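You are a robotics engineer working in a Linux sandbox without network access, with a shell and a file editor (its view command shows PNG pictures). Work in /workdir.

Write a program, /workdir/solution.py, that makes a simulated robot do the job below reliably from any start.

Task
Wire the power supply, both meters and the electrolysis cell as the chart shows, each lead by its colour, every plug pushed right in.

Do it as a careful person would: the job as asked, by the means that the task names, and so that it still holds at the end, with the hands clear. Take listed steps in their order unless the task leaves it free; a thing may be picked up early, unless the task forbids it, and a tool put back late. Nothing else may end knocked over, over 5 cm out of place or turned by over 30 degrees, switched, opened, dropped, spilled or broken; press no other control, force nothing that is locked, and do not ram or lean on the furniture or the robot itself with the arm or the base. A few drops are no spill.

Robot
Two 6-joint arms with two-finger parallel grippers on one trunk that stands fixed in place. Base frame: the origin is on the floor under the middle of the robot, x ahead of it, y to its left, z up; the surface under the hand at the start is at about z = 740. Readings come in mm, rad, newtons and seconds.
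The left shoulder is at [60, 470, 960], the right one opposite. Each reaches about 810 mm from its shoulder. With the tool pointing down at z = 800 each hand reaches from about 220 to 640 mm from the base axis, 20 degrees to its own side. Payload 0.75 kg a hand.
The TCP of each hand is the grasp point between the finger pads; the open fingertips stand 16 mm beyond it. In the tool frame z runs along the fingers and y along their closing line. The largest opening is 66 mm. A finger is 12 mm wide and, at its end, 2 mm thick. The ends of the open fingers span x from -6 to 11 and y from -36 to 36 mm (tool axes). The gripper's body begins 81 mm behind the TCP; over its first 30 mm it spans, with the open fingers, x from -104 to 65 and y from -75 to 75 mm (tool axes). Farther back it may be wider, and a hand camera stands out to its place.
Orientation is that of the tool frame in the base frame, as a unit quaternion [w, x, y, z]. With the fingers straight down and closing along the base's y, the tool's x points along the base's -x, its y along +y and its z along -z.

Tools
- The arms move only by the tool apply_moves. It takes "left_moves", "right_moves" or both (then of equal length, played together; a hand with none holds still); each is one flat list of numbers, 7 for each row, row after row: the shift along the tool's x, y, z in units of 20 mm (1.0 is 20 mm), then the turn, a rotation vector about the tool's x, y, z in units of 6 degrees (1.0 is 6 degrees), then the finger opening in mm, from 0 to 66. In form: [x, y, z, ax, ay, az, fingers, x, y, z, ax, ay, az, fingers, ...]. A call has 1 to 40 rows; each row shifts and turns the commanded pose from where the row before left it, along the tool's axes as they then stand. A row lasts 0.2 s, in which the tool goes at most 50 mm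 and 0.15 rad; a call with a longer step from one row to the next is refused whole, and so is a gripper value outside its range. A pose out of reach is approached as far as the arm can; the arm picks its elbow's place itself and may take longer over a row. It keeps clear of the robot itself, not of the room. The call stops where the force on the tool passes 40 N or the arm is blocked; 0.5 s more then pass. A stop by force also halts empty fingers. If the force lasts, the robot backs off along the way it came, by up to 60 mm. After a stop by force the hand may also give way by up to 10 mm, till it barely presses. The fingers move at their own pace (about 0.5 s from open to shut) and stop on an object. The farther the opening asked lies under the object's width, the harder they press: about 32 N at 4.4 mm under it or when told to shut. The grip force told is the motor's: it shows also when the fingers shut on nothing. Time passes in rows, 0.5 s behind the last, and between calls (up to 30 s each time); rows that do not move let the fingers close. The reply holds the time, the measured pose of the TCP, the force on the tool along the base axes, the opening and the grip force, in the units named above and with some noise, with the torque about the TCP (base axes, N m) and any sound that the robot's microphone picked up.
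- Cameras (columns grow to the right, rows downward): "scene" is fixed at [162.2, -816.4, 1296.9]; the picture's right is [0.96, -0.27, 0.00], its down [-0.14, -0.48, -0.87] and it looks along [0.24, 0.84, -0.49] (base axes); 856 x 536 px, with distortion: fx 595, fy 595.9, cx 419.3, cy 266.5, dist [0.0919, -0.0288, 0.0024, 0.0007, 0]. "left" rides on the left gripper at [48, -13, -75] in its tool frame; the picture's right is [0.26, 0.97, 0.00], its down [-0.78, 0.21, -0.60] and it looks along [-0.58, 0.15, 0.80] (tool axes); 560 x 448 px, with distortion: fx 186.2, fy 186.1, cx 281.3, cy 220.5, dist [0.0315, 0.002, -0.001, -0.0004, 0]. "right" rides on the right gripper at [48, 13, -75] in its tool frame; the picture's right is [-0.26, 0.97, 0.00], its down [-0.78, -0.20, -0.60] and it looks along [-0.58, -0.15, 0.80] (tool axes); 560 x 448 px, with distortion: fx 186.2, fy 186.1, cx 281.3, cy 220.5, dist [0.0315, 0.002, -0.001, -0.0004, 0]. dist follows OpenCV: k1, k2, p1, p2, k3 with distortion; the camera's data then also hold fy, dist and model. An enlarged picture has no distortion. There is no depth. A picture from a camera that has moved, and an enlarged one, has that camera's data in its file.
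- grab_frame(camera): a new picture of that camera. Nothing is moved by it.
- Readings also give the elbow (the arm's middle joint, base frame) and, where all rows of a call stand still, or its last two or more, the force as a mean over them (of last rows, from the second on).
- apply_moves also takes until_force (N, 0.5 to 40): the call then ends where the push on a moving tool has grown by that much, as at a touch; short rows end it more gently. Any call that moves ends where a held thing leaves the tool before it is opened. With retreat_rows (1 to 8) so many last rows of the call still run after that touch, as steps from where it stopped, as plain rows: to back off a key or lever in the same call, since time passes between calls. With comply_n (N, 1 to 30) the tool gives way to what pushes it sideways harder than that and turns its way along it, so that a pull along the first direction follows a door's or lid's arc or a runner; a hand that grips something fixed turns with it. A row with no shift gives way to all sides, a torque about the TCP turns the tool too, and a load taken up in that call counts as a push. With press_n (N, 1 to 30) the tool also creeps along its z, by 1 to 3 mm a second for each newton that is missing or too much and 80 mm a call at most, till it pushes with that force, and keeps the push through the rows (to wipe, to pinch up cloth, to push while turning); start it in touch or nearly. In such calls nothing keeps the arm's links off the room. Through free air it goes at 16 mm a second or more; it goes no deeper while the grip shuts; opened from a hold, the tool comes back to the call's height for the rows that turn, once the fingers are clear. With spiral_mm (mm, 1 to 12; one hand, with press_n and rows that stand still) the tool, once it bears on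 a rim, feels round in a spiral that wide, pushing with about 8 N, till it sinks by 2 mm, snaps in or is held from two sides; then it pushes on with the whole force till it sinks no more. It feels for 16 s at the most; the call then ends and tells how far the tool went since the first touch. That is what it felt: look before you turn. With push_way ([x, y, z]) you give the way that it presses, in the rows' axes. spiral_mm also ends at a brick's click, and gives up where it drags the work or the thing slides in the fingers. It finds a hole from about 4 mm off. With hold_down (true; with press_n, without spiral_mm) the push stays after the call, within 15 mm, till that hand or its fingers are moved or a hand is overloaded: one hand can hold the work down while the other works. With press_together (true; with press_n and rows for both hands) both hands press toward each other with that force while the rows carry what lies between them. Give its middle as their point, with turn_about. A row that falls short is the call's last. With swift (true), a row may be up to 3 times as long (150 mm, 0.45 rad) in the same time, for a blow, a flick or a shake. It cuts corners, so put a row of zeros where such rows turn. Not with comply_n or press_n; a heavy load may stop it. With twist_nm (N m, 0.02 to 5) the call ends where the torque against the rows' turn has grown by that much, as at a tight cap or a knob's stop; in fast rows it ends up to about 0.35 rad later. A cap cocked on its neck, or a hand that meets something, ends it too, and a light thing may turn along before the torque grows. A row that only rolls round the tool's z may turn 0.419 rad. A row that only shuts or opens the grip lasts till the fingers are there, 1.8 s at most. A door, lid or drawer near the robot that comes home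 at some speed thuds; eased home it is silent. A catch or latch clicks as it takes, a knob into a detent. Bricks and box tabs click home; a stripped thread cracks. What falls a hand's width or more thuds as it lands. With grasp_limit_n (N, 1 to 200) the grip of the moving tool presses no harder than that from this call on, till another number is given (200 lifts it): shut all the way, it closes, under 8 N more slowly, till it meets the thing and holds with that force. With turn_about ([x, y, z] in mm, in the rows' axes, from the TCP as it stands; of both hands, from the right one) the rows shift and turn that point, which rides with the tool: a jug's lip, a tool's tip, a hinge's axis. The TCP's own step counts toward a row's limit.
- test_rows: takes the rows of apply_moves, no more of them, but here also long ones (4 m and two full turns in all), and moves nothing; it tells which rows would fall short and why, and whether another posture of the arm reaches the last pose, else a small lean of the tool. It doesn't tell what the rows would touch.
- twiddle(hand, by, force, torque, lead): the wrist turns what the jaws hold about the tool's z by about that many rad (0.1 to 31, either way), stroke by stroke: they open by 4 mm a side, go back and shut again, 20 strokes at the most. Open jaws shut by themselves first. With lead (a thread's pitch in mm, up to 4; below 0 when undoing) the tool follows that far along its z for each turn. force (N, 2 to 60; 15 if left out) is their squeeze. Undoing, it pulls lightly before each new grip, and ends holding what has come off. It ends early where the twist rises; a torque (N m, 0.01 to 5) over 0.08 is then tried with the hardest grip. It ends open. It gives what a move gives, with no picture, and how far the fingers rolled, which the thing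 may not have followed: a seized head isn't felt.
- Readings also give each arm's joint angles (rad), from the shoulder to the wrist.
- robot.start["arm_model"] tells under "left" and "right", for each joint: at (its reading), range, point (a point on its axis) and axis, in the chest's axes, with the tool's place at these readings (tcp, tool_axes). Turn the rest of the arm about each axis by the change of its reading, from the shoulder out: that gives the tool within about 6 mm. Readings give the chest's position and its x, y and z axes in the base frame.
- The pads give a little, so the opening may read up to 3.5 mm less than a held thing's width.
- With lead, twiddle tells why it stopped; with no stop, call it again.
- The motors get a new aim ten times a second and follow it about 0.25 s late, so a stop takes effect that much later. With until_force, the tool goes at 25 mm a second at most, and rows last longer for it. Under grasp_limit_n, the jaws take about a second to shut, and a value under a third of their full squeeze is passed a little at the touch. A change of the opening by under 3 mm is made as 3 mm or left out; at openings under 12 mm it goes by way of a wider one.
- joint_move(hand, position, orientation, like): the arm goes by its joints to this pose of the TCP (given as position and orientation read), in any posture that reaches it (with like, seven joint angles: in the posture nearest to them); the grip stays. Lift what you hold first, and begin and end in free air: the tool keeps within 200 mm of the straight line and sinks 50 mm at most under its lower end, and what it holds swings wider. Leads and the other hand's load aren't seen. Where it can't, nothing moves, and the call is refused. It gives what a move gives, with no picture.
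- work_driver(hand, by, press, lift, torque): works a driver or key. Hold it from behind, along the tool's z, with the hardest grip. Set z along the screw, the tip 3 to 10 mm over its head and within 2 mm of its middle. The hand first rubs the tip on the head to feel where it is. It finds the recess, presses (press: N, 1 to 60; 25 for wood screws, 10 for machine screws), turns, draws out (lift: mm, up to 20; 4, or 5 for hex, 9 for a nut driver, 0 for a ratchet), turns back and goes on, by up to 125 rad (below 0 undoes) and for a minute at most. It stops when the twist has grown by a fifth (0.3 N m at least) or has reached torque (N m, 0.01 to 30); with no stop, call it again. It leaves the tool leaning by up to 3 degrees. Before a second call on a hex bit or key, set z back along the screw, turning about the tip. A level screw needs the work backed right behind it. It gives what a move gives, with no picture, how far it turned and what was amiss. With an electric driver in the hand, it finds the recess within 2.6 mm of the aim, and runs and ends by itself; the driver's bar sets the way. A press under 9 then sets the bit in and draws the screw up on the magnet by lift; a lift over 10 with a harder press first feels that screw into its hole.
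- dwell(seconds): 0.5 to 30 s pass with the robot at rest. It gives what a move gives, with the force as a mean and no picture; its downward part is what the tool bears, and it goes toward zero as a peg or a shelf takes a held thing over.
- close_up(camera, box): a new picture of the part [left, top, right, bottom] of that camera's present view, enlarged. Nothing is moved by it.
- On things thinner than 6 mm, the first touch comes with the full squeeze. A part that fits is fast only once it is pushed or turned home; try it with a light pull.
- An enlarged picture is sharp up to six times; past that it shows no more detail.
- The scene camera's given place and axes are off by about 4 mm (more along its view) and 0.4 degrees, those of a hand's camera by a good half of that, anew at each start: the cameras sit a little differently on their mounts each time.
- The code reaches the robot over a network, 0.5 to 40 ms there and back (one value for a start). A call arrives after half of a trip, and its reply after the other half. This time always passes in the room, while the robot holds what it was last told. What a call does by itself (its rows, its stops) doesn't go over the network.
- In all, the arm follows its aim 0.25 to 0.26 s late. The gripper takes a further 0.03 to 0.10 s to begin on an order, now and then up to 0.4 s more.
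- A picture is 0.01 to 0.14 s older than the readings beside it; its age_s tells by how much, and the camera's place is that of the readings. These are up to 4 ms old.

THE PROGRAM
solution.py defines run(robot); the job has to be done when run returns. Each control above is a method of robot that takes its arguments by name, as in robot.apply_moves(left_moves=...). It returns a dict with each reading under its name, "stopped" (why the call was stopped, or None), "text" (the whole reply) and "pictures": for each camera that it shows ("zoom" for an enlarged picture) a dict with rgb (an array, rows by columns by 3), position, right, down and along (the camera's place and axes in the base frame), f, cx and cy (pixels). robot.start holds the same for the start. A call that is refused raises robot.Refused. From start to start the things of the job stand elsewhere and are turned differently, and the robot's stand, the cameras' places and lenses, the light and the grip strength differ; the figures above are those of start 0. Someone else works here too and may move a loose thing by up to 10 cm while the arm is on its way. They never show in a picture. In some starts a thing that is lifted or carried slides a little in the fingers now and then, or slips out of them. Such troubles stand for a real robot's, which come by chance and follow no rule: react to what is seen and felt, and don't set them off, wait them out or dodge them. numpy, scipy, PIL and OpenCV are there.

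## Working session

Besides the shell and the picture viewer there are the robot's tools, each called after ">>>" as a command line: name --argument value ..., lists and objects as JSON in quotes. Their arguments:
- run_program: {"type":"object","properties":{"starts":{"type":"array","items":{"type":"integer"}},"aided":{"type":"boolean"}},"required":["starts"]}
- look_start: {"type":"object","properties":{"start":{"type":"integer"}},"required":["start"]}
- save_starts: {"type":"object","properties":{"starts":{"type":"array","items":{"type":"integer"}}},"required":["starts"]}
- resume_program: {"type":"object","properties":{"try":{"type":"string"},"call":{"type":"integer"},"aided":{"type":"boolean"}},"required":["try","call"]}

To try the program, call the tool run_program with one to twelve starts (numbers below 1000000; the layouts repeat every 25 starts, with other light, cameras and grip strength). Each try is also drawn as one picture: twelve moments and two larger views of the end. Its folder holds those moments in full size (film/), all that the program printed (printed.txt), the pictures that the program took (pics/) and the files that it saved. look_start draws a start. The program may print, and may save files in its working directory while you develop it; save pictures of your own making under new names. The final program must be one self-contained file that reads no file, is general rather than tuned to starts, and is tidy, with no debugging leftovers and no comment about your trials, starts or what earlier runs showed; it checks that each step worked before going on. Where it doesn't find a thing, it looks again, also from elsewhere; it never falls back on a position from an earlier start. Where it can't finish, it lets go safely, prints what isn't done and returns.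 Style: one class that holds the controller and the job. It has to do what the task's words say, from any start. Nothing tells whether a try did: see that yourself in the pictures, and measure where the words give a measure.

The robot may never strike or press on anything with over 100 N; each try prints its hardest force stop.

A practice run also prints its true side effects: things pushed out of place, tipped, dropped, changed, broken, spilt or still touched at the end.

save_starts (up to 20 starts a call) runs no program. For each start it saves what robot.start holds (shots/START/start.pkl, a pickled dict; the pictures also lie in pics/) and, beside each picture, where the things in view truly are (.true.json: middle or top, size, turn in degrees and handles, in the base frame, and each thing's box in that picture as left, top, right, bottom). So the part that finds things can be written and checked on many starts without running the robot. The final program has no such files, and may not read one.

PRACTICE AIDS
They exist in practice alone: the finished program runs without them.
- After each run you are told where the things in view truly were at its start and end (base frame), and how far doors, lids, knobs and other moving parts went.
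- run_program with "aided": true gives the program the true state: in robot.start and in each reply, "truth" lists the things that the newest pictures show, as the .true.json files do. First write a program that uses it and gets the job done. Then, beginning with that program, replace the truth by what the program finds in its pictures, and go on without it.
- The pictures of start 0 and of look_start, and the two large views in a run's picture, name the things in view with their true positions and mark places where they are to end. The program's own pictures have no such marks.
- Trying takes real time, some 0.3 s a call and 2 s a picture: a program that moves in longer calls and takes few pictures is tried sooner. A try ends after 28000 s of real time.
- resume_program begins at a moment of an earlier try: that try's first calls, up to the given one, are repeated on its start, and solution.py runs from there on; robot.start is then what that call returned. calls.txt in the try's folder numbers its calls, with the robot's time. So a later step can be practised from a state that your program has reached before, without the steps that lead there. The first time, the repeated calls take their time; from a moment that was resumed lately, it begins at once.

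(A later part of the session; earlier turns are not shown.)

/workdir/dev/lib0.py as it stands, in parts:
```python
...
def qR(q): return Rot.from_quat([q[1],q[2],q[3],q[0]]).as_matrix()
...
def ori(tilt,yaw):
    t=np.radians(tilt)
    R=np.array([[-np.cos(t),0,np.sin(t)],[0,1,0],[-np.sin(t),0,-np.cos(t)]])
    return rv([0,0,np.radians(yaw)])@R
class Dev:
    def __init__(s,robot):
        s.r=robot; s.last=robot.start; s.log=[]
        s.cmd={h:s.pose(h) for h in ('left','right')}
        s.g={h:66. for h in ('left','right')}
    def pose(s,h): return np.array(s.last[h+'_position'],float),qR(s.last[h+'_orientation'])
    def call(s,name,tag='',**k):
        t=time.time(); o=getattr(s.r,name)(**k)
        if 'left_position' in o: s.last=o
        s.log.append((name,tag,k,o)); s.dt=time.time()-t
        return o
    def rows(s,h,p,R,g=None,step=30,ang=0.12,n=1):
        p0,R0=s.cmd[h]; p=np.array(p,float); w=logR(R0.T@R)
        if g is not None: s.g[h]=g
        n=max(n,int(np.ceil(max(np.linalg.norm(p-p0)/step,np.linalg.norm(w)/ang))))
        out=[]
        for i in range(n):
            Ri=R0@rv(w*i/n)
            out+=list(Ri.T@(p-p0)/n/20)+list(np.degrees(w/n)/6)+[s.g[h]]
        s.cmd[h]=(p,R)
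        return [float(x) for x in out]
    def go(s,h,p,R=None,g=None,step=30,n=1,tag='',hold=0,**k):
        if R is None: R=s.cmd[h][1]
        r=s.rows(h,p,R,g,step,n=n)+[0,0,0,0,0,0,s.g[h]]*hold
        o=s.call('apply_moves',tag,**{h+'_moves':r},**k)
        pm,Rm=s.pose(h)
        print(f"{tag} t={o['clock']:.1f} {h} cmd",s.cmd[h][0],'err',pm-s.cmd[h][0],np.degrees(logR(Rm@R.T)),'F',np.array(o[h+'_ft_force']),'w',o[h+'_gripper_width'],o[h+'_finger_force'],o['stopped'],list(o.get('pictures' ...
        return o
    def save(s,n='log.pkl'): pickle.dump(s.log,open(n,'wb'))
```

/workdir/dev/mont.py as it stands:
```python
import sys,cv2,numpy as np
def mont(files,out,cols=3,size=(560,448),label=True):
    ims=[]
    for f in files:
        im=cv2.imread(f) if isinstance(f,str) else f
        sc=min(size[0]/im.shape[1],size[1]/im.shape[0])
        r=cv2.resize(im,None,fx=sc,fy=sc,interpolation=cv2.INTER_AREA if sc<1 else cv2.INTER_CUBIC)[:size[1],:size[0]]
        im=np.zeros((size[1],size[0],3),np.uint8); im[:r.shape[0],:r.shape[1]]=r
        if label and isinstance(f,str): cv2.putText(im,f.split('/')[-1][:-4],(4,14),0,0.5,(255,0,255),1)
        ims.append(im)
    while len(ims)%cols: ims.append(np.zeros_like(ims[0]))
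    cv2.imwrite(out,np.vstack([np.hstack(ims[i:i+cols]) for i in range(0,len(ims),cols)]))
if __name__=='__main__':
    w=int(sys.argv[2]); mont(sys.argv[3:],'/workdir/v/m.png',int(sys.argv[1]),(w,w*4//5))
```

>>> run_program --starts '[0,2,7]' --aided true

```text
start 0: the program ran to its end; ended at 48 s after 101 calls; force stops 0; side effects: none; picture: runs/004_start0/film.png
truly, at the start (base frame, mm): red lead middle [359.0, 265.0, 743.0]; red plug middle [449.0, 325.0, 746.0], turned -84.0 degrees; red plug middle [460.0, 226.0, 746.0], turned -84.0 degrees; yellow lead middle [334.0, 39.0, 743.0]; yellow plug middle [429.0, 93.0, 746.0], turned -88.0 degrees; yellow plug middle [432.0, -7.0, 746.0], turned -88.0 degrees; black lead middle [311.0, -18.0, 742.0]; black plug middle [460.0, 176.0, 746.0], turned -90.0 degrees; black plug middle [458.0, -214.0, 746.0], turned -90.0 degrees; green lead middle [351.0, -84.0, 743.0]; green plug middle [458.0, -44.0, 746.0], turned -99.0 degrees; green plug middle [442.0, -153.0, 746.0], turned -99.0 degrees; blue lead middle [380.0, -316.0, 743.0]; blue plug middle [487.0, -295.0, 746.0], turned -106.0 degrees; blue plug middle [459.0, -391.0, 746.0], turned -106.0 degrees; ammeter middle [592.0, 77.0, 801.0], turned -94.0 degrees
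truly, at the end (base frame, mm): red lead middle [359.0, 265.0, 743.0]; red plug middle [460.0, 226.0, 746.0], turned -84.0 degrees; yellow lead middle [334.0, 39.0, 743.0]; yellow plug middle [429.0, 93.0, 746.0], turned -88.0 degrees; yellow plug middle [432.0, -7.0, 746.0], turned -88.0 degrees; black lead middle [311.0, -18.0, 742.0]; black plug middle [460.0, 176.0, 746.0], turned -90.0 degrees; black plug middle [458.0, -214.0, 746.0], turned -90.0 degrees; green lead middle [351.0, -84.0, 743.0]; green plug middle [458.0, -44.0, 746.0], turned -99.0 degrees; green plug middle [442.0, -153.0, 746.0], turned -99.0 degrees; blue lead middle [380.0, -316.0, 743.0]; blue plug middle [487.0, -295.0, 746.0], turned -106.0 degrees; blue plug middle [459.0, -391.0, 746.0], turned -106.0 degrees; power supply middle [582.0, 263.0, 796.0], turned -91.0 degrees; voltmeter middle [593.0, -299.0, 801.0], turned -90.0 degrees
8] [ 0.22 -0.16 -0.3 ] F [-1.3  4.2  1.7] w 65.9 0.2 None [] 0.4s
v t=16.6 left cmd [357.55  40.64 850.43] err [-1.25  0.86  1.77] [-0.07 -0.08 -0.32] F [-2.3  7.   0.6] w 65.9 0.1 None [] 0.4s
v t=18.0 left cmd [348.83   9.73 922.56] err [ -2.33   3.07 -14.56] [1.39 0.71 0.25] F [ 0.5 -1.2 -2.6] w 65.9 0.1 None [] 0.4s
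v t=19.4 left cmd [362.66 -21.18 845.61] err [0.54 2.88 2.09] [0.31 0.01 0.6 ] F [-2.2  5.9  0.9] w 65.9 0.0 None [] 0.3s
v t=20.8 left cmd [350.64 -52.09 863.41] err [ 0.26 -1.31  0.19] [ 0.16  0.22 -0.18] F [-2.5 11.2  0.2] w 65.9 0.1 None [] 0.3s
v t=22.2 left cmd [358.02 -83.   907.77] err [  0.58   1.5  -16.47] [1.55 0.72 0.53] F [  3.6 -12.1  -1.6] w 65.9 0.1 None [] 0.3s
 t=25.8 left cmd [300. 330. 980.] err [-0.8 -4.8 -1.1] [-0.21 -0.04 -0.15] F [ 2.7 -2.3 -0.2] w 65.9 0.1 None [] 0.8s
v t=27.3 right cmd [ 342.5  -303.    910.84] err [1.6  4.7  5.36] [ 0.71 -0.39 -0.19] F [-0.2  1.4  2.6] w 65.9 0.0 None [] 0.4s
v t=28.7 right cmd [ 386.78 -272.09  847.34] err [-1.28  0.59  1.76] [ 0.24  0.35 -0.03] F [-2.4 -1.3  0.7] w 65.9 0.1 None [] 0.4s
v t=30.1 right cmd [ 325.11 -241.18  882.47] err [2.29 1.28 0.03] [ 0.1   0.39 -0.06] F [ 2.5  4.5 -2.4] w 65.9 0.0 None [] 0.4s
v t=32.3 right cmd [ 345.89 -210.27  904.79] err [-1.69  0.67  2.11] [ 0.15 -0.13  0.47] F [-1.7 -4.7 -0.2] w 65.9 0.1 None [] 0.6s
v t=33.7 right cmd [ 384.63 -179.36  897.54] err [-1.33  0.76  2.06] [ 0.27 -0.   -0.18] F [-0.3 -1.1  2. ] w 65.9 0.1 None [] 0.6s
v t=35.5 right cmd [ 390.45 -148.45  883.4 ] err [ 0.55  1.85 -3.2 ] [-0.35  0.15 -0.07] F [ 2.   5.  -2.5] w 65.9 0.0 None [] 0.4s
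v t=37.0 right cmd [ 350.94 -117.55  842.2 ] err [ 0.26 -0.05  3.4 ] [-0.02 -0.24  0.28] F [-1.1 -4.8  1.8] w 65.9 0.0 None [] 0.4s
v t=38.6 right cmd [329.59 -86.64 919.7 ] err [-1.69  1.84 -5.2 ] [-0.48 -0.37 -0.1 ] F [ 1.   6.1 -2.1] w 65.9 0.0 None [] 0.4s
v t=40.4 right cmd [334.83 -55.73 859.05] err [1.57 0.63 2.35] [-0.03 -0.02  0.13] F [-1.  -6.4  1. ] w 65.9 0.0 None [] 0.5s
v t=41.7 right cmd [329.71 -24.82 854.81] err [1.29 1.32 2.19] [-0.2  -0.11  0.27] F [-2.3 -7.5  1.8] w 65.9 0.1 None [] 0.3s
v t=43.0 right cmd [341.78   6.09 856.07] err [ -0.68  -3.49 -13.27] [-2.05  0.3  -0.38] F [ 0.4 -0.2 -3.7] w 65.9 0.1 None [] 0.4s
v t=44.4 right cmd [380.38  37.   877.91] err [ 0.02  0.7  -0.31] [-0.32  0.11 -0.  ] F [ -3.7 -10.4  -0.1] w 65.9 0.1 None [] 0.4s
 t=47.6 right cmd [ 300. -330.  980.] err [0.7 3.1 0.3] [ 0.36 -0.15 -0.05] F [3.4 2.6 0.2] w 65.9 0.1 None [] 0.8s

start 2: the program ran to its end; ended at 49 s after 101 calls; force stops 0; side effects: none; picture: runs/004_start2/film.png
truly, at the start (base frame, mm): red lead middle [289.0, 385.0, 743.0]; red plug middle [389.0, 429.0, 746.0], turned -94.0 degrees; red plug middle [382.0, 329.0, 746.0], turned -94.0 degrees; yellow lead middle [281.0, 114.0, 743.0]; yellow plug middle [350.0, 198.0, 746.0], turned -67.0 degrees; yellow plug middle [390.0, 106.0, 746.0], turned -67.0 degrees; black lead middle [239.0, 53.0, 742.0]; black plug middle [365.0, 263.0, 746.0], turned -84.0 degrees; black plug middle [407.0, -125.0, 746.0], turned -84.0 degrees; green lead middle [324.0, 4.0, 743.0]; green plug middle [423.0, 61.0, 746.0], turned -89.0 degrees; green plug middle [426.0, -49.0, 746.0], turned -89.0 degrees; blue lead middle [320.0, -244.0, 743.0]; blue plug middle [415.0, -191.0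, 746.0], turned -88.0 degrees; blue plug middle [418.0, -290.0, 746.0], turned -88.0 degrees; ammeter middle [544.0, 187.0, 801.0], turned -90.0 degrees
truly, at the end (base frame, mm): red lead middle [289.0, 385.0, 743.0]; red plug middle [389.0, 429.0, 746.0], turned -94.0 degrees; red plug middle [382.0, 329.0, 746.0], turned -94.0 degrees; yellow lead middle [281.0, 114.0, 743.0]; yellow plug middle [350.0, 198.0, 746.0], turned -67.0 degrees; yellow plug middle [390.0, 106.0, 746.0], turned -67.0 degrees; black lead middle [239.0, 53.0, 742.0]; black plug middle [365.0, 263.0, 746.0], turned -84.0 degrees; black plug middle [407.0, -125.0, 746.0], turned -84.0 degrees; green lead middle [324.0, 4.0, 743.0]; green plug middle [423.0, 61.0, 746.0], turned -89.0 degrees; green plug middle [426.0, -49.0, 746.0], turned -89.0 degrees; blue lead middle [320.0, -244.0, 743.0]; blue plug middle [415.0, -191.0, 746.0], turned -88.0 degrees; blue plug middle [418.0, -290.0, 746.0], turned -88.0 degrees; voltmeter middle [534.0, -179.0, 801.0], turned -83.0 degrees
.24 -0.42 -0.05] F [-0.2  5.2  1.6] w 66.0 0.1 None [] 0.4s
v t=16.9 left cmd [309.55 150.64 850.43] err [-0.05 -0.04  2.87] [-0.23 -0.22 -0.15] F [-1.8  4.3  0.4] w 66.0 0.2 None [] 0.3s
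v t=18.3 left cmd [300.83 119.73 922.56] err [ 2.07  3.77 -8.56] [1.12 0.42 0.36] F [ 0.7  0.5 -2.7] w 66.0 0.2 None [] 0.3s
v t=19.7 left cmd [314.66  88.82 845.61] err [0.74 3.38 2.49] [ 0.39 -0.46  0.38] F [-1.9  3.7  1. ] w 66.0 0.1 None [] 0.4s
v t=21.2 left cmd [302.64  57.91 863.41] err [-0.14  2.79 -1.11] [ 0.17  0.12 -0.18] F [-0.2  5.2  1.4] w 66.0 0.1 None [] 0.4s
v t=22.6 left cmd [310.02  27.   907.77] err [ 1.28  1.7  -9.97] [1.04 0.11 0.54] F [ 0.8 -7.8 -2.7] w 66.0 0.0 None [] 0.3s
 t=25.7 left cmd [300. 330. 980.] err [-2.2 -2.4  0.4] [-0.07 -0.28 -0.25] F [ 3.5 -2.5  0.9] w 66.0 0.1 None [] 0.7s
v t=27.6 right cmd [ 294.5  -193.    910.84] err [-1.9  -2.3   1.96] [ 0.35 -0.18 -0.31] F [-1.1 -3.3  0.9] w 66.0 0.0 None [] 0.5s
v t=29.1 right cmd [ 338.78 -162.09  847.34] err [-1.68 -2.41  3.86] [ 0.14 -0.29  0.15] F [-2.1 -2.8  1.5] w 66.0 0.1 None [] 0.4s
v t=30.5 right cmd [ 277.11 -131.18  882.47] err [ 1.39 -0.12  0.53] [-0.16  0.09 -0.21] F [ 1.5  4.4 -3.7] w 66.0 0.0 None [] 0.4s
v t=32.7 right cmd [ 297.89 -100.27  904.79] err [-0.89 -1.83  3.11] [ 0.38 -0.33  0.07] F [-1.8 -5.4 -0.9] w 66.0 0.0 None [] 0.5s
v t=34.2 right cmd [336.63 -69.36 897.54] err [-1.83 -1.54  2.56] [-0.2  -0.11 -0.28] F [-1.7 -6.1  0.7] w 66.0 0.1 None [] 0.4s
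v t=36.0 right cmd [342.45 -38.45 883.4 ] err [-0.35  1.05 -6.1 ] [-0.81  0.11  0.12] F [ 1.8  6.4 -3.1] w 66.0 0.0 None [] 0.4s
v t=37.7 right cmd [302.94  -7.55 842.2 ] err [ 2.06 -1.95  3.7 ] [ 0.03 -0.49 -0.08] F [-0.3 -5.4  1.7] w 66.0 0.0 None [] 0.4s
v t=39.3 right cmd [281.59  23.36 919.7 ] err [-1.79 -0.66 -5.7 ] [-0.81 -0.59 -0.13] F [ 0.4  6.9 -2.2] w 66.0 0.0 None [] 0.6s
v t=41.1 right cmd [286.83  54.27 859.05] err [ 3.07 -1.97  2.35] [-0.25 -0.62  0.19] F [-1.6 -9.4  1.6] w 66.0 0.1 None [] 0.4s
v t=42.2 right cmd [281.71  85.18 854.81] err [ 2.89 -9.18  6.49] [0.55 0.68 2.49] F [ -1.2 -13.3   3.2] w 66.0 0.0 None [] 0.3s
v t=43.6 right cmd [293.78 116.09 856.07] err [  0.22 -11.59 -14.77] [-1.27  0.58  2.75] F [ 2.2 13.6 -2.7] w 66.0 0.2 None [] 0.4s
v t=44.4 right cmd [332.38 147.   877.91] err [-37.68 -39.3  -22.31] [ 0.26  0.87 17.96] F [-1.7 -7.8  0.2] w 66.0 0.1 None [] 0.2s
 t=48.6 right cmd [ 300. -330.  980.] err [105.8 -26.3 -34.9] [ 0.92  1.82 17.34] F [ 0.8  0.9 -3.1] w 66.0 0.0 None [] 1.0s

start 7: the program ran to its end; ended at 51 s after 101 calls; force stops 0; side effects: none; picture: runs/004_start7/film.png
truly, at the start (base frame, mm): red lead middle [357.0, 212.0, 743.0]; red plug middle [430.0, 292.0, 746.0], turned -70.0 degrees; red plug middle [465.0, 199.0, 746.0], turned -70.0 degrees; yellow lead middle [345.0, -25.0, 743.0]; yellow plug middle [429.0, 43.0, 746.0], turned -79.0 degrees; yellow plug middle [449.0, -55.0, 746.0], turned -79.0 degrees; black lead middle [272.0, -31.0, 739.0]; black plug middle [453.0, 134.0, 746.0], turned -100.0 degrees; black plug middle [383.0, -248.0, 746.0], turned -100.0 degrees; green lead middle [346.0, -188.0, 742.0]; green plug middle [429.0, -113.0, 746.0], turned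 -74.0 degrees; green plug middle [460.0, -219.0, 746.0], turned -74.0 degrees; blue lead middle [387.0, -426.0, 743.0]; blue plug middle [463.0, -349.0, 746.0], turned -72.0 degrees; blue plug middle [494.0, -444.0, 746.0], turned -72.0 degrees; ammeter middle [580.0, 38.0, 801.0], turned -87.0 degrees
truly, at the end (base frame, mm): red lead middle [357.0, 212.0, 743.0]; red plug middle [430.0, 292.0, 746.0], turned -70.0 degrees; red plug middle [465.0, 199.0, 746.0], turned -70.0 degrees; yellow lead middle [345.0, -25.0, 743.0]; yellow plug middle [429.0, 43.0, 746.0], turned -79.0 degrees; yellow plug middle [449.0, -55.0, 746.0], turned -79.0 degrees; black lead middle [272.0, -31.0, 739.0]; black plug middle [453.0, 134.0, 746.0], turned -100.0 degrees; black plug middle [383.0, -248.0, 746.0], turned -100.0 degrees; green lead middle [346.0, -188.0, 742.0]; green plug middle [429.0, -113.0, 746.0], turned -74.0 degrees; green plug middle [460.0, -219.0, 746.0], turned -74.0 degrees; blue lead middle [387.0, -426.0, 743.0]; blue plug middle [463.0, -349.0, 746.0], turned -72.0 degrees; blue plug middle [494.0, -444.0, 746.0], turned -72.0 degrees; power supply middle [595.0, 212.0, 796.0], turned -90.0 degrees
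.1 ] F [-1.3  5.4  1.1] w 66.0 0.0 None [] 0.5s
v t=17.8 left cmd [345.55   1.64 850.43] err [-0.25  0.26  1.87] [-0.32 -0.35 -0.19] F [-1.5  7.3  0.3] w 66.0 0.0 None [] 0.4s
v t=19.3 left cmd [336.83 -29.27 922.56] err [ -0.83   2.77 -16.66] [1.56 0.52 0.18] F [ 0.1 -1.8 -2.8] w 66.0 0.1 None [] 0.4s
v t=20.8 left cmd [350.66 -60.18 845.61] err [0.64 1.38 1.59] [ 0.2  -0.31  0.56] F [-2.   8.1  0.9] w 66.0 0.2 None [] 0.3s
v t=22.1 left cmd [338.64 -91.09 863.41] err [2.96 7.79 2.19] [-1.24  3.19 -4.64] F [-2.1 12.2  3.1] w 66.0 0.0 None [] 0.3s
v t=23.6 left cmd [ 346.02 -122.    907.77] err [  4.48  11.9  -21.87] [ 0.81  3.75 -4.02] F [  3.5 -15.1  -1.3] w 66.0 0.1 None [] 0.4s
 t=27.6 left cmd [300. 330. 980.] err [ 43.4  11.2 -10.2] [-1.    3.2  -4.25] F [ 4.2 -2.4 -0.8] w 66.0 0.2 None [] 0.9s
v t=29.1 right cmd [ 330.5  -342.    910.84] err [1.8  0.5  4.26] [ 0.17 -0.46 -0.02] F [-0.2  1.5  2.5] w 66.0 0.1 None [] 0.4s
v t=30.7 right cmd [ 374.78 -311.09  847.34] err [-1.18 -1.61  0.86] [-0.01  0.06 -0.25] F [-1.8 -2.3  1.5] w 66.0 0.1 None [] 0.4s
v t=32.2 right cmd [ 313.11 -280.18  882.47] err [2.99 0.88 0.23] [-0.19 -0.07 -0.1 ] F [ 2.1  1.3 -1.7] w 66.0 0.1 None [] 0.3s
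v t=34.5 right cmd [ 333.89 -249.27  904.79] err [ 0.71 -1.43  0.91] [ 0.18 -0.4   0.25] F [-1.8 -3.7  0.1] w 66.0 0.1 None [] 0.5s
v t=36.0 right cmd [ 372.63 -218.36  897.54] err [ 1.07 -1.94  1.96] [-0.64 -0.43 -0.22] F [-1.1 -1.9  1.5] w 66.0 0.0 None [] 0.4s
v t=38.0 right cmd [ 378.45 -187.45  883.4 ] err [ 1.45  0.65 -2.8 ] [-0.4  -0.12 -0.11] F [ 2.5  4.4 -2.9] w 66.0 0.1 None [] 0.4s
v t=39.7 right cmd [ 338.94 -156.55  842.2 ] err [ 3.06 -2.65  1.1 ] [-0.32 -0.12 -0.13] F [-1.9 -3.1  1.4] w 66.0 0.0 None [] 0.4s
v t=41.5 right cmd [ 317.59 -125.64  919.7 ] err [ 2.01 -0.56 -5.  ] [-0.98 -0.31 -0.45] F [ 0.7  5.3 -2.8] w 66.0 0.1 None [] 0.4s
v t=43.4 right cmd [322.83 -94.73 859.05] err [ 3.07 -2.47  1.05] [-0.27 -0.36  0.29] F [-0.6 -4.6  1.3] w 66.0 0.0 None [] 0.5s
v t=44.7 right cmd [317.71 -63.82 854.81] err [ 3.29 -2.08  0.49] [-0.39 -0.23  0.06] F [-1.4 -5.4  0.7] w 66.0 0.0 None [] 0.3s
v t=46.2 right cmd [329.78 -32.91 856.07] err [  2.12  -4.79 -12.87] [-2.   -0.32 -0.34] F [-0.1  1.5 -3.7] w 66.0 0.0 None [] 0.4s
v t=47.7 right cmd [368.38  -2.   877.91] err [ 2.62 -0.7  -1.11] [-0.47 -0.6   0.01] F [-2.6 -8.9 -0.2] w 66.0 0.1 None [] 0.4s
 t=50.8 right cmd [ 300. -330.  980.] err [ 3.   2.9 -0.3] [-0.32 -0.62 -0.17] F [2.4 2.3 0.1] w 66.0 0.1 None [] 0.6s
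```

```bash
cd /workdir; python3 -c "
import pickle
L=pickle.load(open('runs/004_start2/log.pkl','rb'))
M=[l for l in L if l[0]=='apply_moves']
for l in M[-4:-1]: print([x for x in l[3]['text'].split('\n') if not x.startswith(('left_','right_','chest'))], l[3]['right_joint angles'], [k for k in l[3] if not k.startswith(('left_','right_'))])
"; cd runs/004_start7/pics; ls | head -20 | tr '\n' ' '; python3 /workdir/dev/mont.py 3 560 020_left.png 021_zoom.png 022_zoom.png 073_right.png 074_zoom.png 075_zoom.png
```

```text
['clock: 42.2', 'right hand out of reach, approached as far as the arm can: row 2 (row 2: joint 2 at its end (1 is at the shoulder); short by 10.0 mm and 0.052 rad)', "right joints allow a turn about the tool's z of: [1.222, -4.712]"] [1.44, 1.22, 0.0, 0.417, -0.869, 1.684, 1.758] ['stopped', 'text', 'clock', 'right hand out of reach, approached as far as the arm can', "right joints allow a turn about the tool's z of", 'chest position', 'chest axes', 'truth', 'pictures']
['clock: 43.6', "right joints allow a turn about the tool's z of: [1.396, -4.538]"] [1.401, 1.216, 0.0, 0.417, -0.735, 1.503, 1.555] ['stopped', 'text', 'clock', "right joints allow a turn about the tool's z of", 'chest position', 'chest axes', 'truth', 'pictures']
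['clock: 44.4', 'right hand out of reach, approached as far as the arm can: row 1 (row 1: joint 2 at its end (1 is at the shoulder); short by 16.0 mm and 0.087 rad)', "right joints allow a turn about the tool's z of: [1.396, -4.538]"] [1.401, 1.211, 0.0, 0.38, -0.735, 1.52, 1.546] ['stopped', 'text', 'clock', 'right hand out of reach, approached as far as the arm can', "right joints allow a turn about the tool's z of", 'chest position', 'chest axes', 'truth', 'pictures']
000_left.json 000_left.png 000_right.json 000_right.png 000_scene.json 000_scene.png 005_left.json 005_left.png 006_zoom.json 006_zoom.png 007_zoom.json 007_zoom.png 009_left.json 009_left.png 010_zoom.json 010_zoom.png 011_zoom.json 011_zoom.png 013_left.json 013_left.png [ WARN:0@0.011] global loadsave.cpp:275 findDecoder imread_('020_left.png'): can't open/read file: check file path/integrity
Traceback (most recent call last):
  File "/workdir/dev/mont.py", line 14, in <module>
    w=int(sys.argv[2]); mont(sys.argv[3:],'/workdir/v/m.png',int(sys.argv[1]),(w,w*4//5))
                        ~~~~^^^^^^^^^^^^^^^^^^^^^^^^^^^^^^^^^^^^^^^^^^^^^^^^^^^^^^^^^^^^^
  File "/workdir/dev/mont.py", line 6, in mont
    sc=min(size[0]/im.shape[1],size[1]/im.shape[0])
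                   ^^^^^^^^
AttributeError: 'NoneType' object has no attribute 'shape'
```

View /workdir/v/m.png

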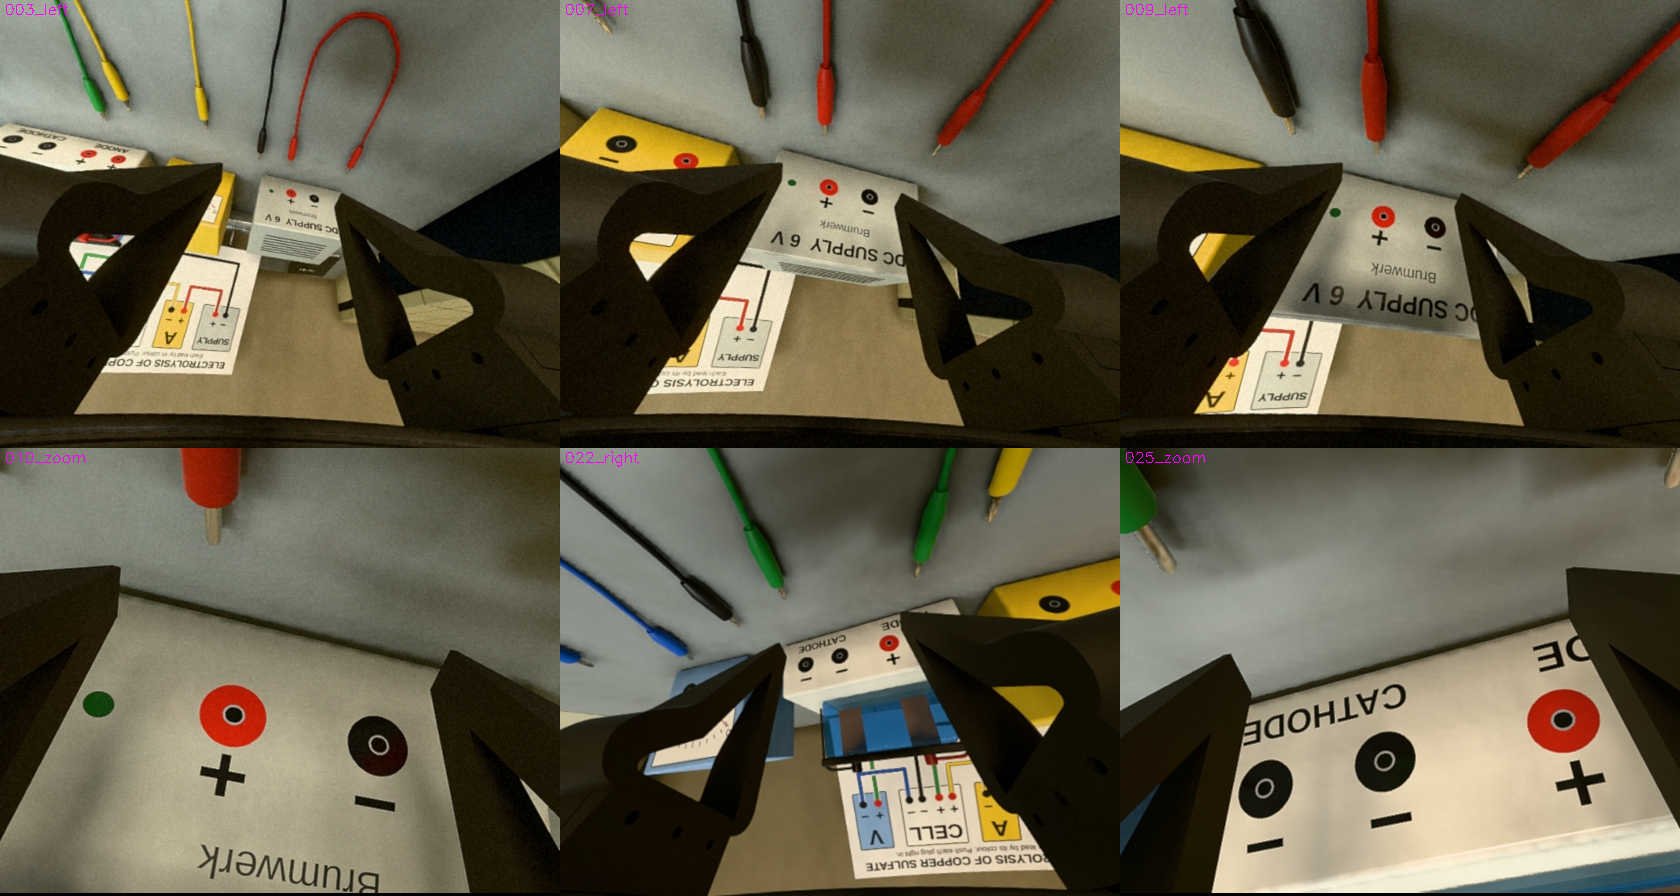

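```bash
cd /workdir/runs/004_start7/pics; python3 /workdir/dev/mont.py 3 480 021_left.png 022_zoom.png 023_zoom.png 074_right.png 075_zoom.png 076_zoom.png
```

```text
[ WARN:0@0.013] global loadsave.cpp:275 findDecoder imread_('021_left.png'): can't open/read file: check file path/integrity
Traceback (most recent call last):
  File "/workdir/dev/mont.py", line 14, in <module>
    w=int(sys.argv[2]); mont(sys.argv[3:],'/workdir/v/m.png',int(sys.argv[1]),(w,w*4//5))
                        ~~~~^^^^^^^^^^^^^^^^^^^^^^^^^^^^^^^^^^^^^^^^^^^^^^^^^^^^^^^^^^^^^
  File "/workdir/dev/mont.py", line 6, in mont
    sc=min(size[0]/im.shape[1],size[1]/im.shape[0])
                   ^^^^^^^^
AttributeError: 'NoneType' object has no attribute 'shape'
```

View /workdir/v/m.png

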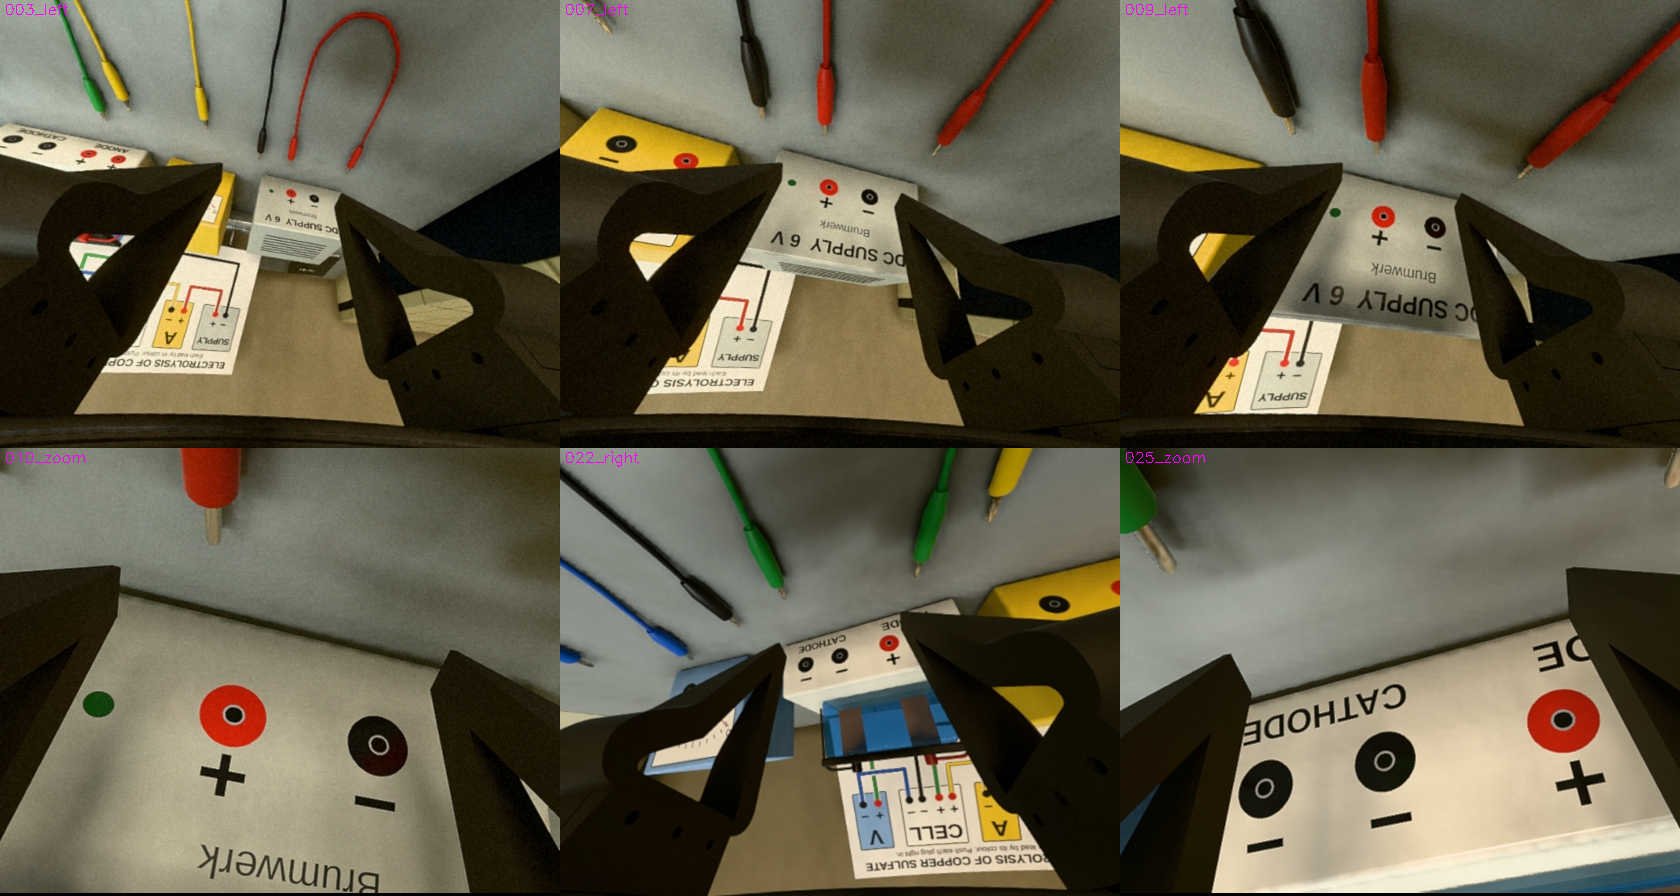

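```bash
cd /workdir; sed -i 's/^    w=int(sys.argv\[2\])/    import os\n    if os.path.exists("\/workdir\/v\/m.png"): os.remove("\/workdir\/v\/m.png")\n    w=int(sys.argv[2])/' dev/mont.py; cd runs/004_start7/pics; ls *.png | wc -l; F=($(ls *.png)); python3 /workdir/dev/mont.py 3 480 ${F[@]:15:3} ${F[@]:54:3}; ls /workdir/v
```

```text
76
m.png
m0.png
m1.png
m2.png
```

View /workdir/v/m.png

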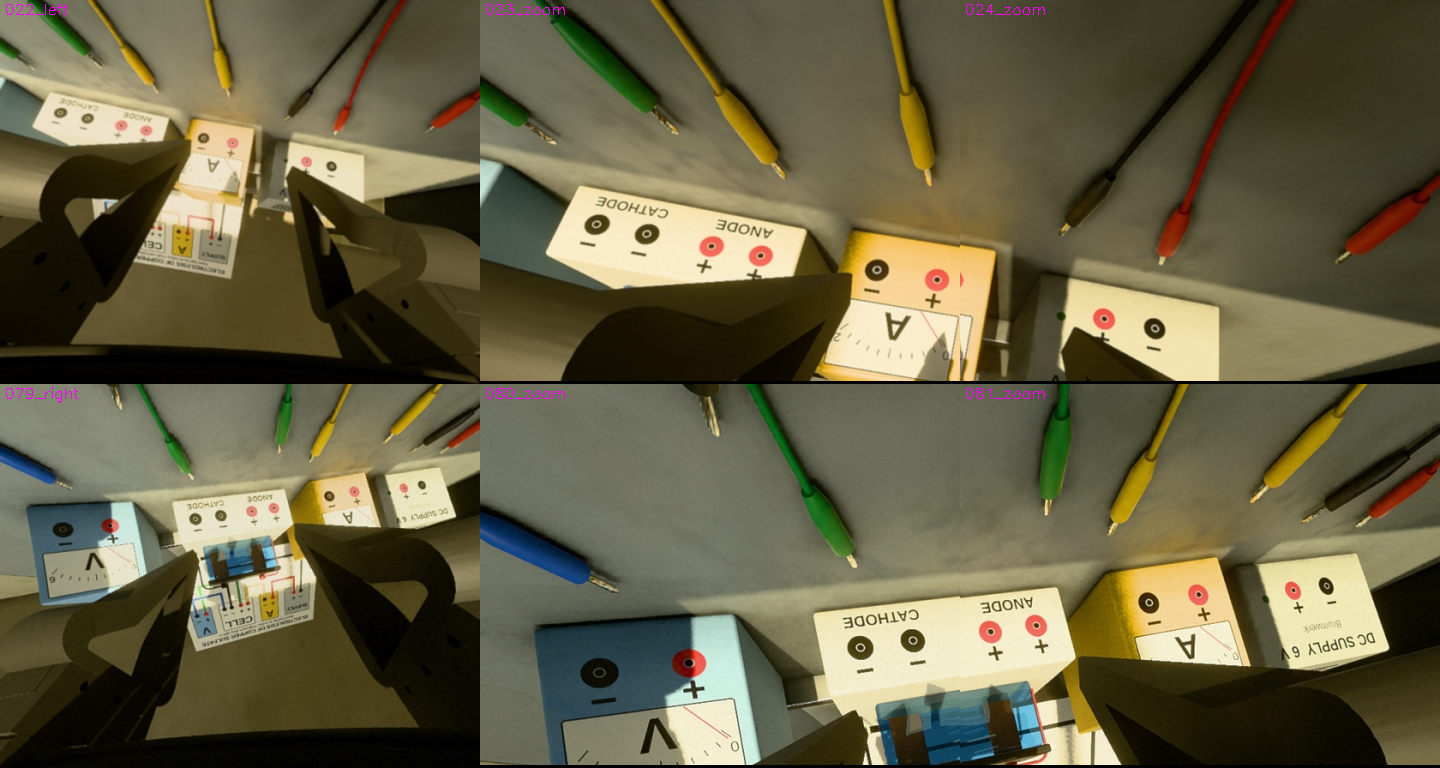

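```bash
cd /workdir; sed -i 's/^        print(f"{tag} t=/        P(f"{tag} t=/; s/^class Dev:/def P(*a): print(*a,file=open("log.txt","a"))\nclass Dev:/' dev/lib0.py
cat >> dev/lib0.py <<'EOF'
    def settle(s,h,p,R=None,n=2,tol=0.8):
        if R is None: R=s.cmd[h][1]
        for i in range(n):
            pm,Rm=s.pose(h); e=np.array(p)-pm
            if np.linalg.norm(e)<tol: break
            s.go(h,s.cmd[h][0]+e,R@Rm.T@s.cmd[h][1],tag=' settle')
    def zoom(s,h,X,z):
        c=s.r.start['pictures'][h]; p0,R0=np.array(s.r.start[h+'_position']),qR(s.r.start[h+'_orientation'])
        p,R=s.pose(h); Xs=R0@(R.T@(np.array(X)-p))+p0-c['position']
        u=c['f']*(Xs@c['right'])/(Xs@c['along'])+c['cx']; v=c['f']*(Xs@c['down'])/(Xs@c['along'])+c['cy']
        w,hh=280/z,224/z; u=np.clip(u,w,560-w); v=np.clip(v,hh,448-hh)
        return s.call('close_up',camera=h,box=[int(u-w),int(v-hh),int(u+w),int(v+hh)])
    def plugs(s,name,o=None):
        return [t for t in (o or s.last)['truth'] if t['name']==name+' plug']
EOF
cat > dev/e3.py <<'EOF'
def run(robot):
    d=Dev(robot); h='left'
    d.go('right',[300,-330,980],ori(20,0))
    c=np.array([449,325,746.]); R=ori(30,6); a=np.array([np.cos(.105),np.sin(.105),0])
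    d.go(h,c+[20,0,60],ori(0,6)); d.zoom(h,c,3)
    d.go(h,c+[20,0,60],ori(0,70)); d.zoom(h,c,3)
    g=c-6*a
    tcp=g-R[:,2]*12
    d.go(h,tcp+[0,0,25],R,g=30); d.settle(h,tcp+[0,0,25],R); d.call('grab_frame',camera=h); d.zoom(h,c,3)
    o=d.go(h,d.cmd[h][0]+[0,0,-45],step=3,until_force=4,tag='touch'); P([x for x in o['text'].split('\n') if not x.startswith(('left_','right_','chest'))])
    d.zoom(h,c,3)
    d.cmd[h]=d.pose(h)
    d.go(h,d.cmd[h][0],n=2,tag='still')
    d.go(h,d.cmd[h][0],g=0,n=1,tag='close'); d.zoom(h,c,3); P(d.plugs('red'))
    d.go(h,d.cmd[h][0]+[0,0,40],tag='lift'); d.call('grab_frame',camera=h); d.zoom(h,d.pose(h)[0]+[15,0,-10],3);P(d.plugs('red'))
    d.go(h,[480,243,785],ori(30,0),tag='pre');d.settle(h,[480,243,785],ori(30,0)); d.call('grab_frame',camera=h); d.zoom(h,d.pose(h)[0]+[25,0,-10],3);P(d.plugs('red'))
    d.zoom(h,d.pose(h)[0]+[35,0,-10],6)
    o=d.call('grab_frame',camera='scene'); P(o['truth'])
    d.call('close_up',camera='scene',box=[360,150,500,250])
    d.save()
EOF
cat dev/lib0.py dev/e3.py > solution.py
```

```text
(no output)
```

>>> run_program --starts '[0]' --aided true

```text
start 0: the program ran to its end; ended at 20 s after 25 calls; force stops 0; side effects: el red lead a is still touched; picture: runs/005_start0/film.png
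truly, at the start (base frame, mm): red lead middle [359.0, 265.0, 743.0]; red plug middle [449.0, 325.0, 746.0], turned -84.0 degrees; red plug middle [460.0, 226.0, 746.0], turned -84.0 degrees; yellow lead middle [334.0, 39.0, 743.0]; yellow plug middle [429.0, 93.0, 746.0], turned -88.0 degrees; yellow plug middle [432.0, -7.0, 746.0], turned -88.0 degrees; black lead middle [311.0, -18.0, 742.0]; black plug middle [460.0, 176.0, 746.0], turned -90.0 degrees; black plug middle [458.0, -214.0, 746.0], turned -90.0 degrees; green lead middle [351.0, -84.0, 743.0]; green plug middle [458.0, -44.0, 746.0], turned -99.0 degrees; green plug middle [442.0, -153.0, 746.0], turned -99.0 degrees; blue lead middle [380.0, -316.0, 743.0]; blue plug middle [487.0, -295.0, 746.0], turned -106.0 degrees; blue plug middle [459.0, -391.0, 746.0], turned -106.0 degrees; ammeter middle [592.0, 77.0, 801.0], turned -94.0 degrees
truly, at the end (base frame, mm): red lead middle [384.0, 226.0, 751.0]; red plug middle [492.0, 241.0, 773.0], turned -92.0 degrees; red plug middle [462.0, 223.0, 746.0], turned -64.0 degrees; yellow lead middle [334.0, 39.0, 743.0]; yellow plug middle [432.0, -7.0, 746.0], turned -88.0 degrees; black lead middle [311.0, -18.0, 742.0]; black plug middle [460.0, 176.0, 746.0], turned -90.0 degrees; black plug middle [458.0, -214.0, 746.0], turned -90.0 degrees; green lead middle [351.0, -84.0, 743.0]; green plug middle [458.0, -44.0, 746.0], turned -99.0 degrees; green plug middle [442.0, -153.0, 746.0], turned -99.0 degrees; blue lead middle [380.0, -316.0, 743.0]; blue plug middle [487.0, -295.0, 746.0], turned -106.0 degrees; blue plug middle [459.0, -391.0, 746.0], turned -106.0 degrees; power supply middle [582.0, 263.0, 796.0], turned -91.0 degrees; ammeter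 middle [592.0, 77.0, 801.0], turned -94.0 degrees
```

```bash
cd /workdir/runs/$(ls /workdir/runs | tail -1); cut -c1-330 log.txt; cd pics; python3 /workdir/dev/mont.py 3 560 $(ls *.png | tail -n +4)
```

```text
 t=2.0 right cmd [ 300. -330.  980.] err [-0.8  2.8  2. ] [ 0.13  0.42 -0.09] F [3.  1.7 0.6] w 65.9 0.2 None [] 0.6s
 t=4.9 left cmd [469. 325. 806.] err [-2.9 -3.6  4.3] [-0.37  0.44  0.42] F [-4.3  2.   1.6] w 65.9 0.0 None [] 0.8s
 t=7.4 left cmd [469. 325. 806.] err [ -8.8 -21.5   1.7] [-0.97  0.58 -4.75] F [-10.3  -5.    3.4] w 65.2 0.1 None [] 0.9s
 t=10.2 left cmd [437.07 323.74 781.39] err [-1.27  0.56 -4.29] [-0.26  0.63  0.59] F [ 4.3 -2.2 -3.3] w 30.2 0.0 None [] 0.9s
 settle t=11.0 left cmd [438.33 323.19 785.68] err [-1.13 -0.99 -4.78] [-0.38  0.58  0.36] F [ 4.  -2.2 -2.8] w 30.2 0.1 None [] 0.3s
 settle t=11.7 left cmd [438.2  324.73 786.18] err [-1.1  -2.53 -4.58] [-0.3   0.54 -0.16] F [ 3.6 -2.6 -3. ] w 30.2 0.0 None [] 0.2s
touch t=14.7 left cmd [438.2  324.73 741.18] err [-0.7  -1.13 17.42] [-0.28 -0.08  0.32] F [ 0.7 -0.2  1.6] w 30.2 0.1 stopped in row 13 (left hand): the force on the tool changed by as much as was asked; the commanded pose now lies on the row's line, as far along as the tool got [] 1.0s
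['clock: 14.7', "left joints allow a turn about the tool's z of: [5.236, -0.873]", "stopped in row 13 (left hand): the force on the tool changed by as much as was asked; the commanded pose now lies on the row's line, as far along as the tool got"]
still t=15.7 left cmd [437.5 323.6 758.6] err [0. 0. 0.] [ 0.03  0.   -0.11] F [-0.6 -0.5  0.5] w 30.2 0.0 None [] 0.4s
close t=16.6 left cmd [437.5 323.6 758.6] err [ 0.2 -0.8  0. ] [-0.09  0.14 -0.14] F [-0.1 -0.2  0.1] w 10.4 31.6 None [] 0.6s
[{'name': 'red plug', 'centre': [449.0, 322.0, 746.0], 'size': [12.0, 12.0, 54.0], 'yaw': -86.0, 'tilt': 90, 'foot_top_z': [740.0, 752.0]}, {'name': 'red plug', 'centre': [460.0, 226.0, 746.0], 'size': [12.0, 12.0, 54.0], 'yaw': -84.0, 'tilt': 90, 'foot_top_z': [740.0, 752.0]}]
lift t=17.5 left cmd [437.5 323.6 798.6] err [ 0.1 -2.  -6.7] [-0.12  0.47 -0.5 ] F [ 2.7 -0.6 -4.1] w 10.4 32.1 None [] 0.6s
[{'name': 'red plug', 'centre': [449.0, 321.0, 779.0], 'size': [12.0, 12.0, 54.0], 'yaw': -86.0, 'tilt': 90, 'foot_top_z': [773.0, 786.0]}, {'name': 'red plug', 'centre': [460.0, 226.0, 746.0], 'size': [12.0, 12.0, 54.0], 'yaw': -84.0, 'tilt': 90, 'foot_top_z': [740.0, 752.0]}]
pre t=18.8 left cmd [480. 243. 785.] err [-2.1  0.8  0.8] [-0.14  0.2   0.08] F [-3.5  3.7  1.1] w 10.4 31.3 None [] 1.5s
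 settle t=19.6 left cmd [482.1 242.2 784.2] err [-2.8  0.9  0.6] [-0.25  0.3   0.05] F [-3.2  2.2  2.2] w 10.4 32.4 None [] 0.9s
[{'name': 'red plug', 'centre': [491.0, 242.0, 772.0], 'size': [12.0, 12.0, 54.0], 'yaw': -92.0, 'tilt': 90, 'foot_top_z': [766.0, 779.0]}, {'name': 'red plug', 'centre': [462.0, 223.0, 746.0], 'size': [12.0, 12.0, 54.0], 'yaw': -64.0, 'tilt': 90, 'foot_top_z': [739.0, 753.0]}]
[{'name': 'red lead', 'centre': [384.0, 226.0, 751.0], 'corners': [[467.0, 242.0, 773.0], [342.0, 252.0, 749.0], [331.0, 202.0, 742.0], [440.0, 213.0, 746.0]], 'top_z': 773.0}, {'name': 'red plug', 'centre': [492.0, 241.0, 772.0], 'size': [12.0, 12.0, 54.0], 'yaw': -92.0, 'tilt': 90, 'foot_top_z': [766.0, 779.0]}, {'name': 'red 
```

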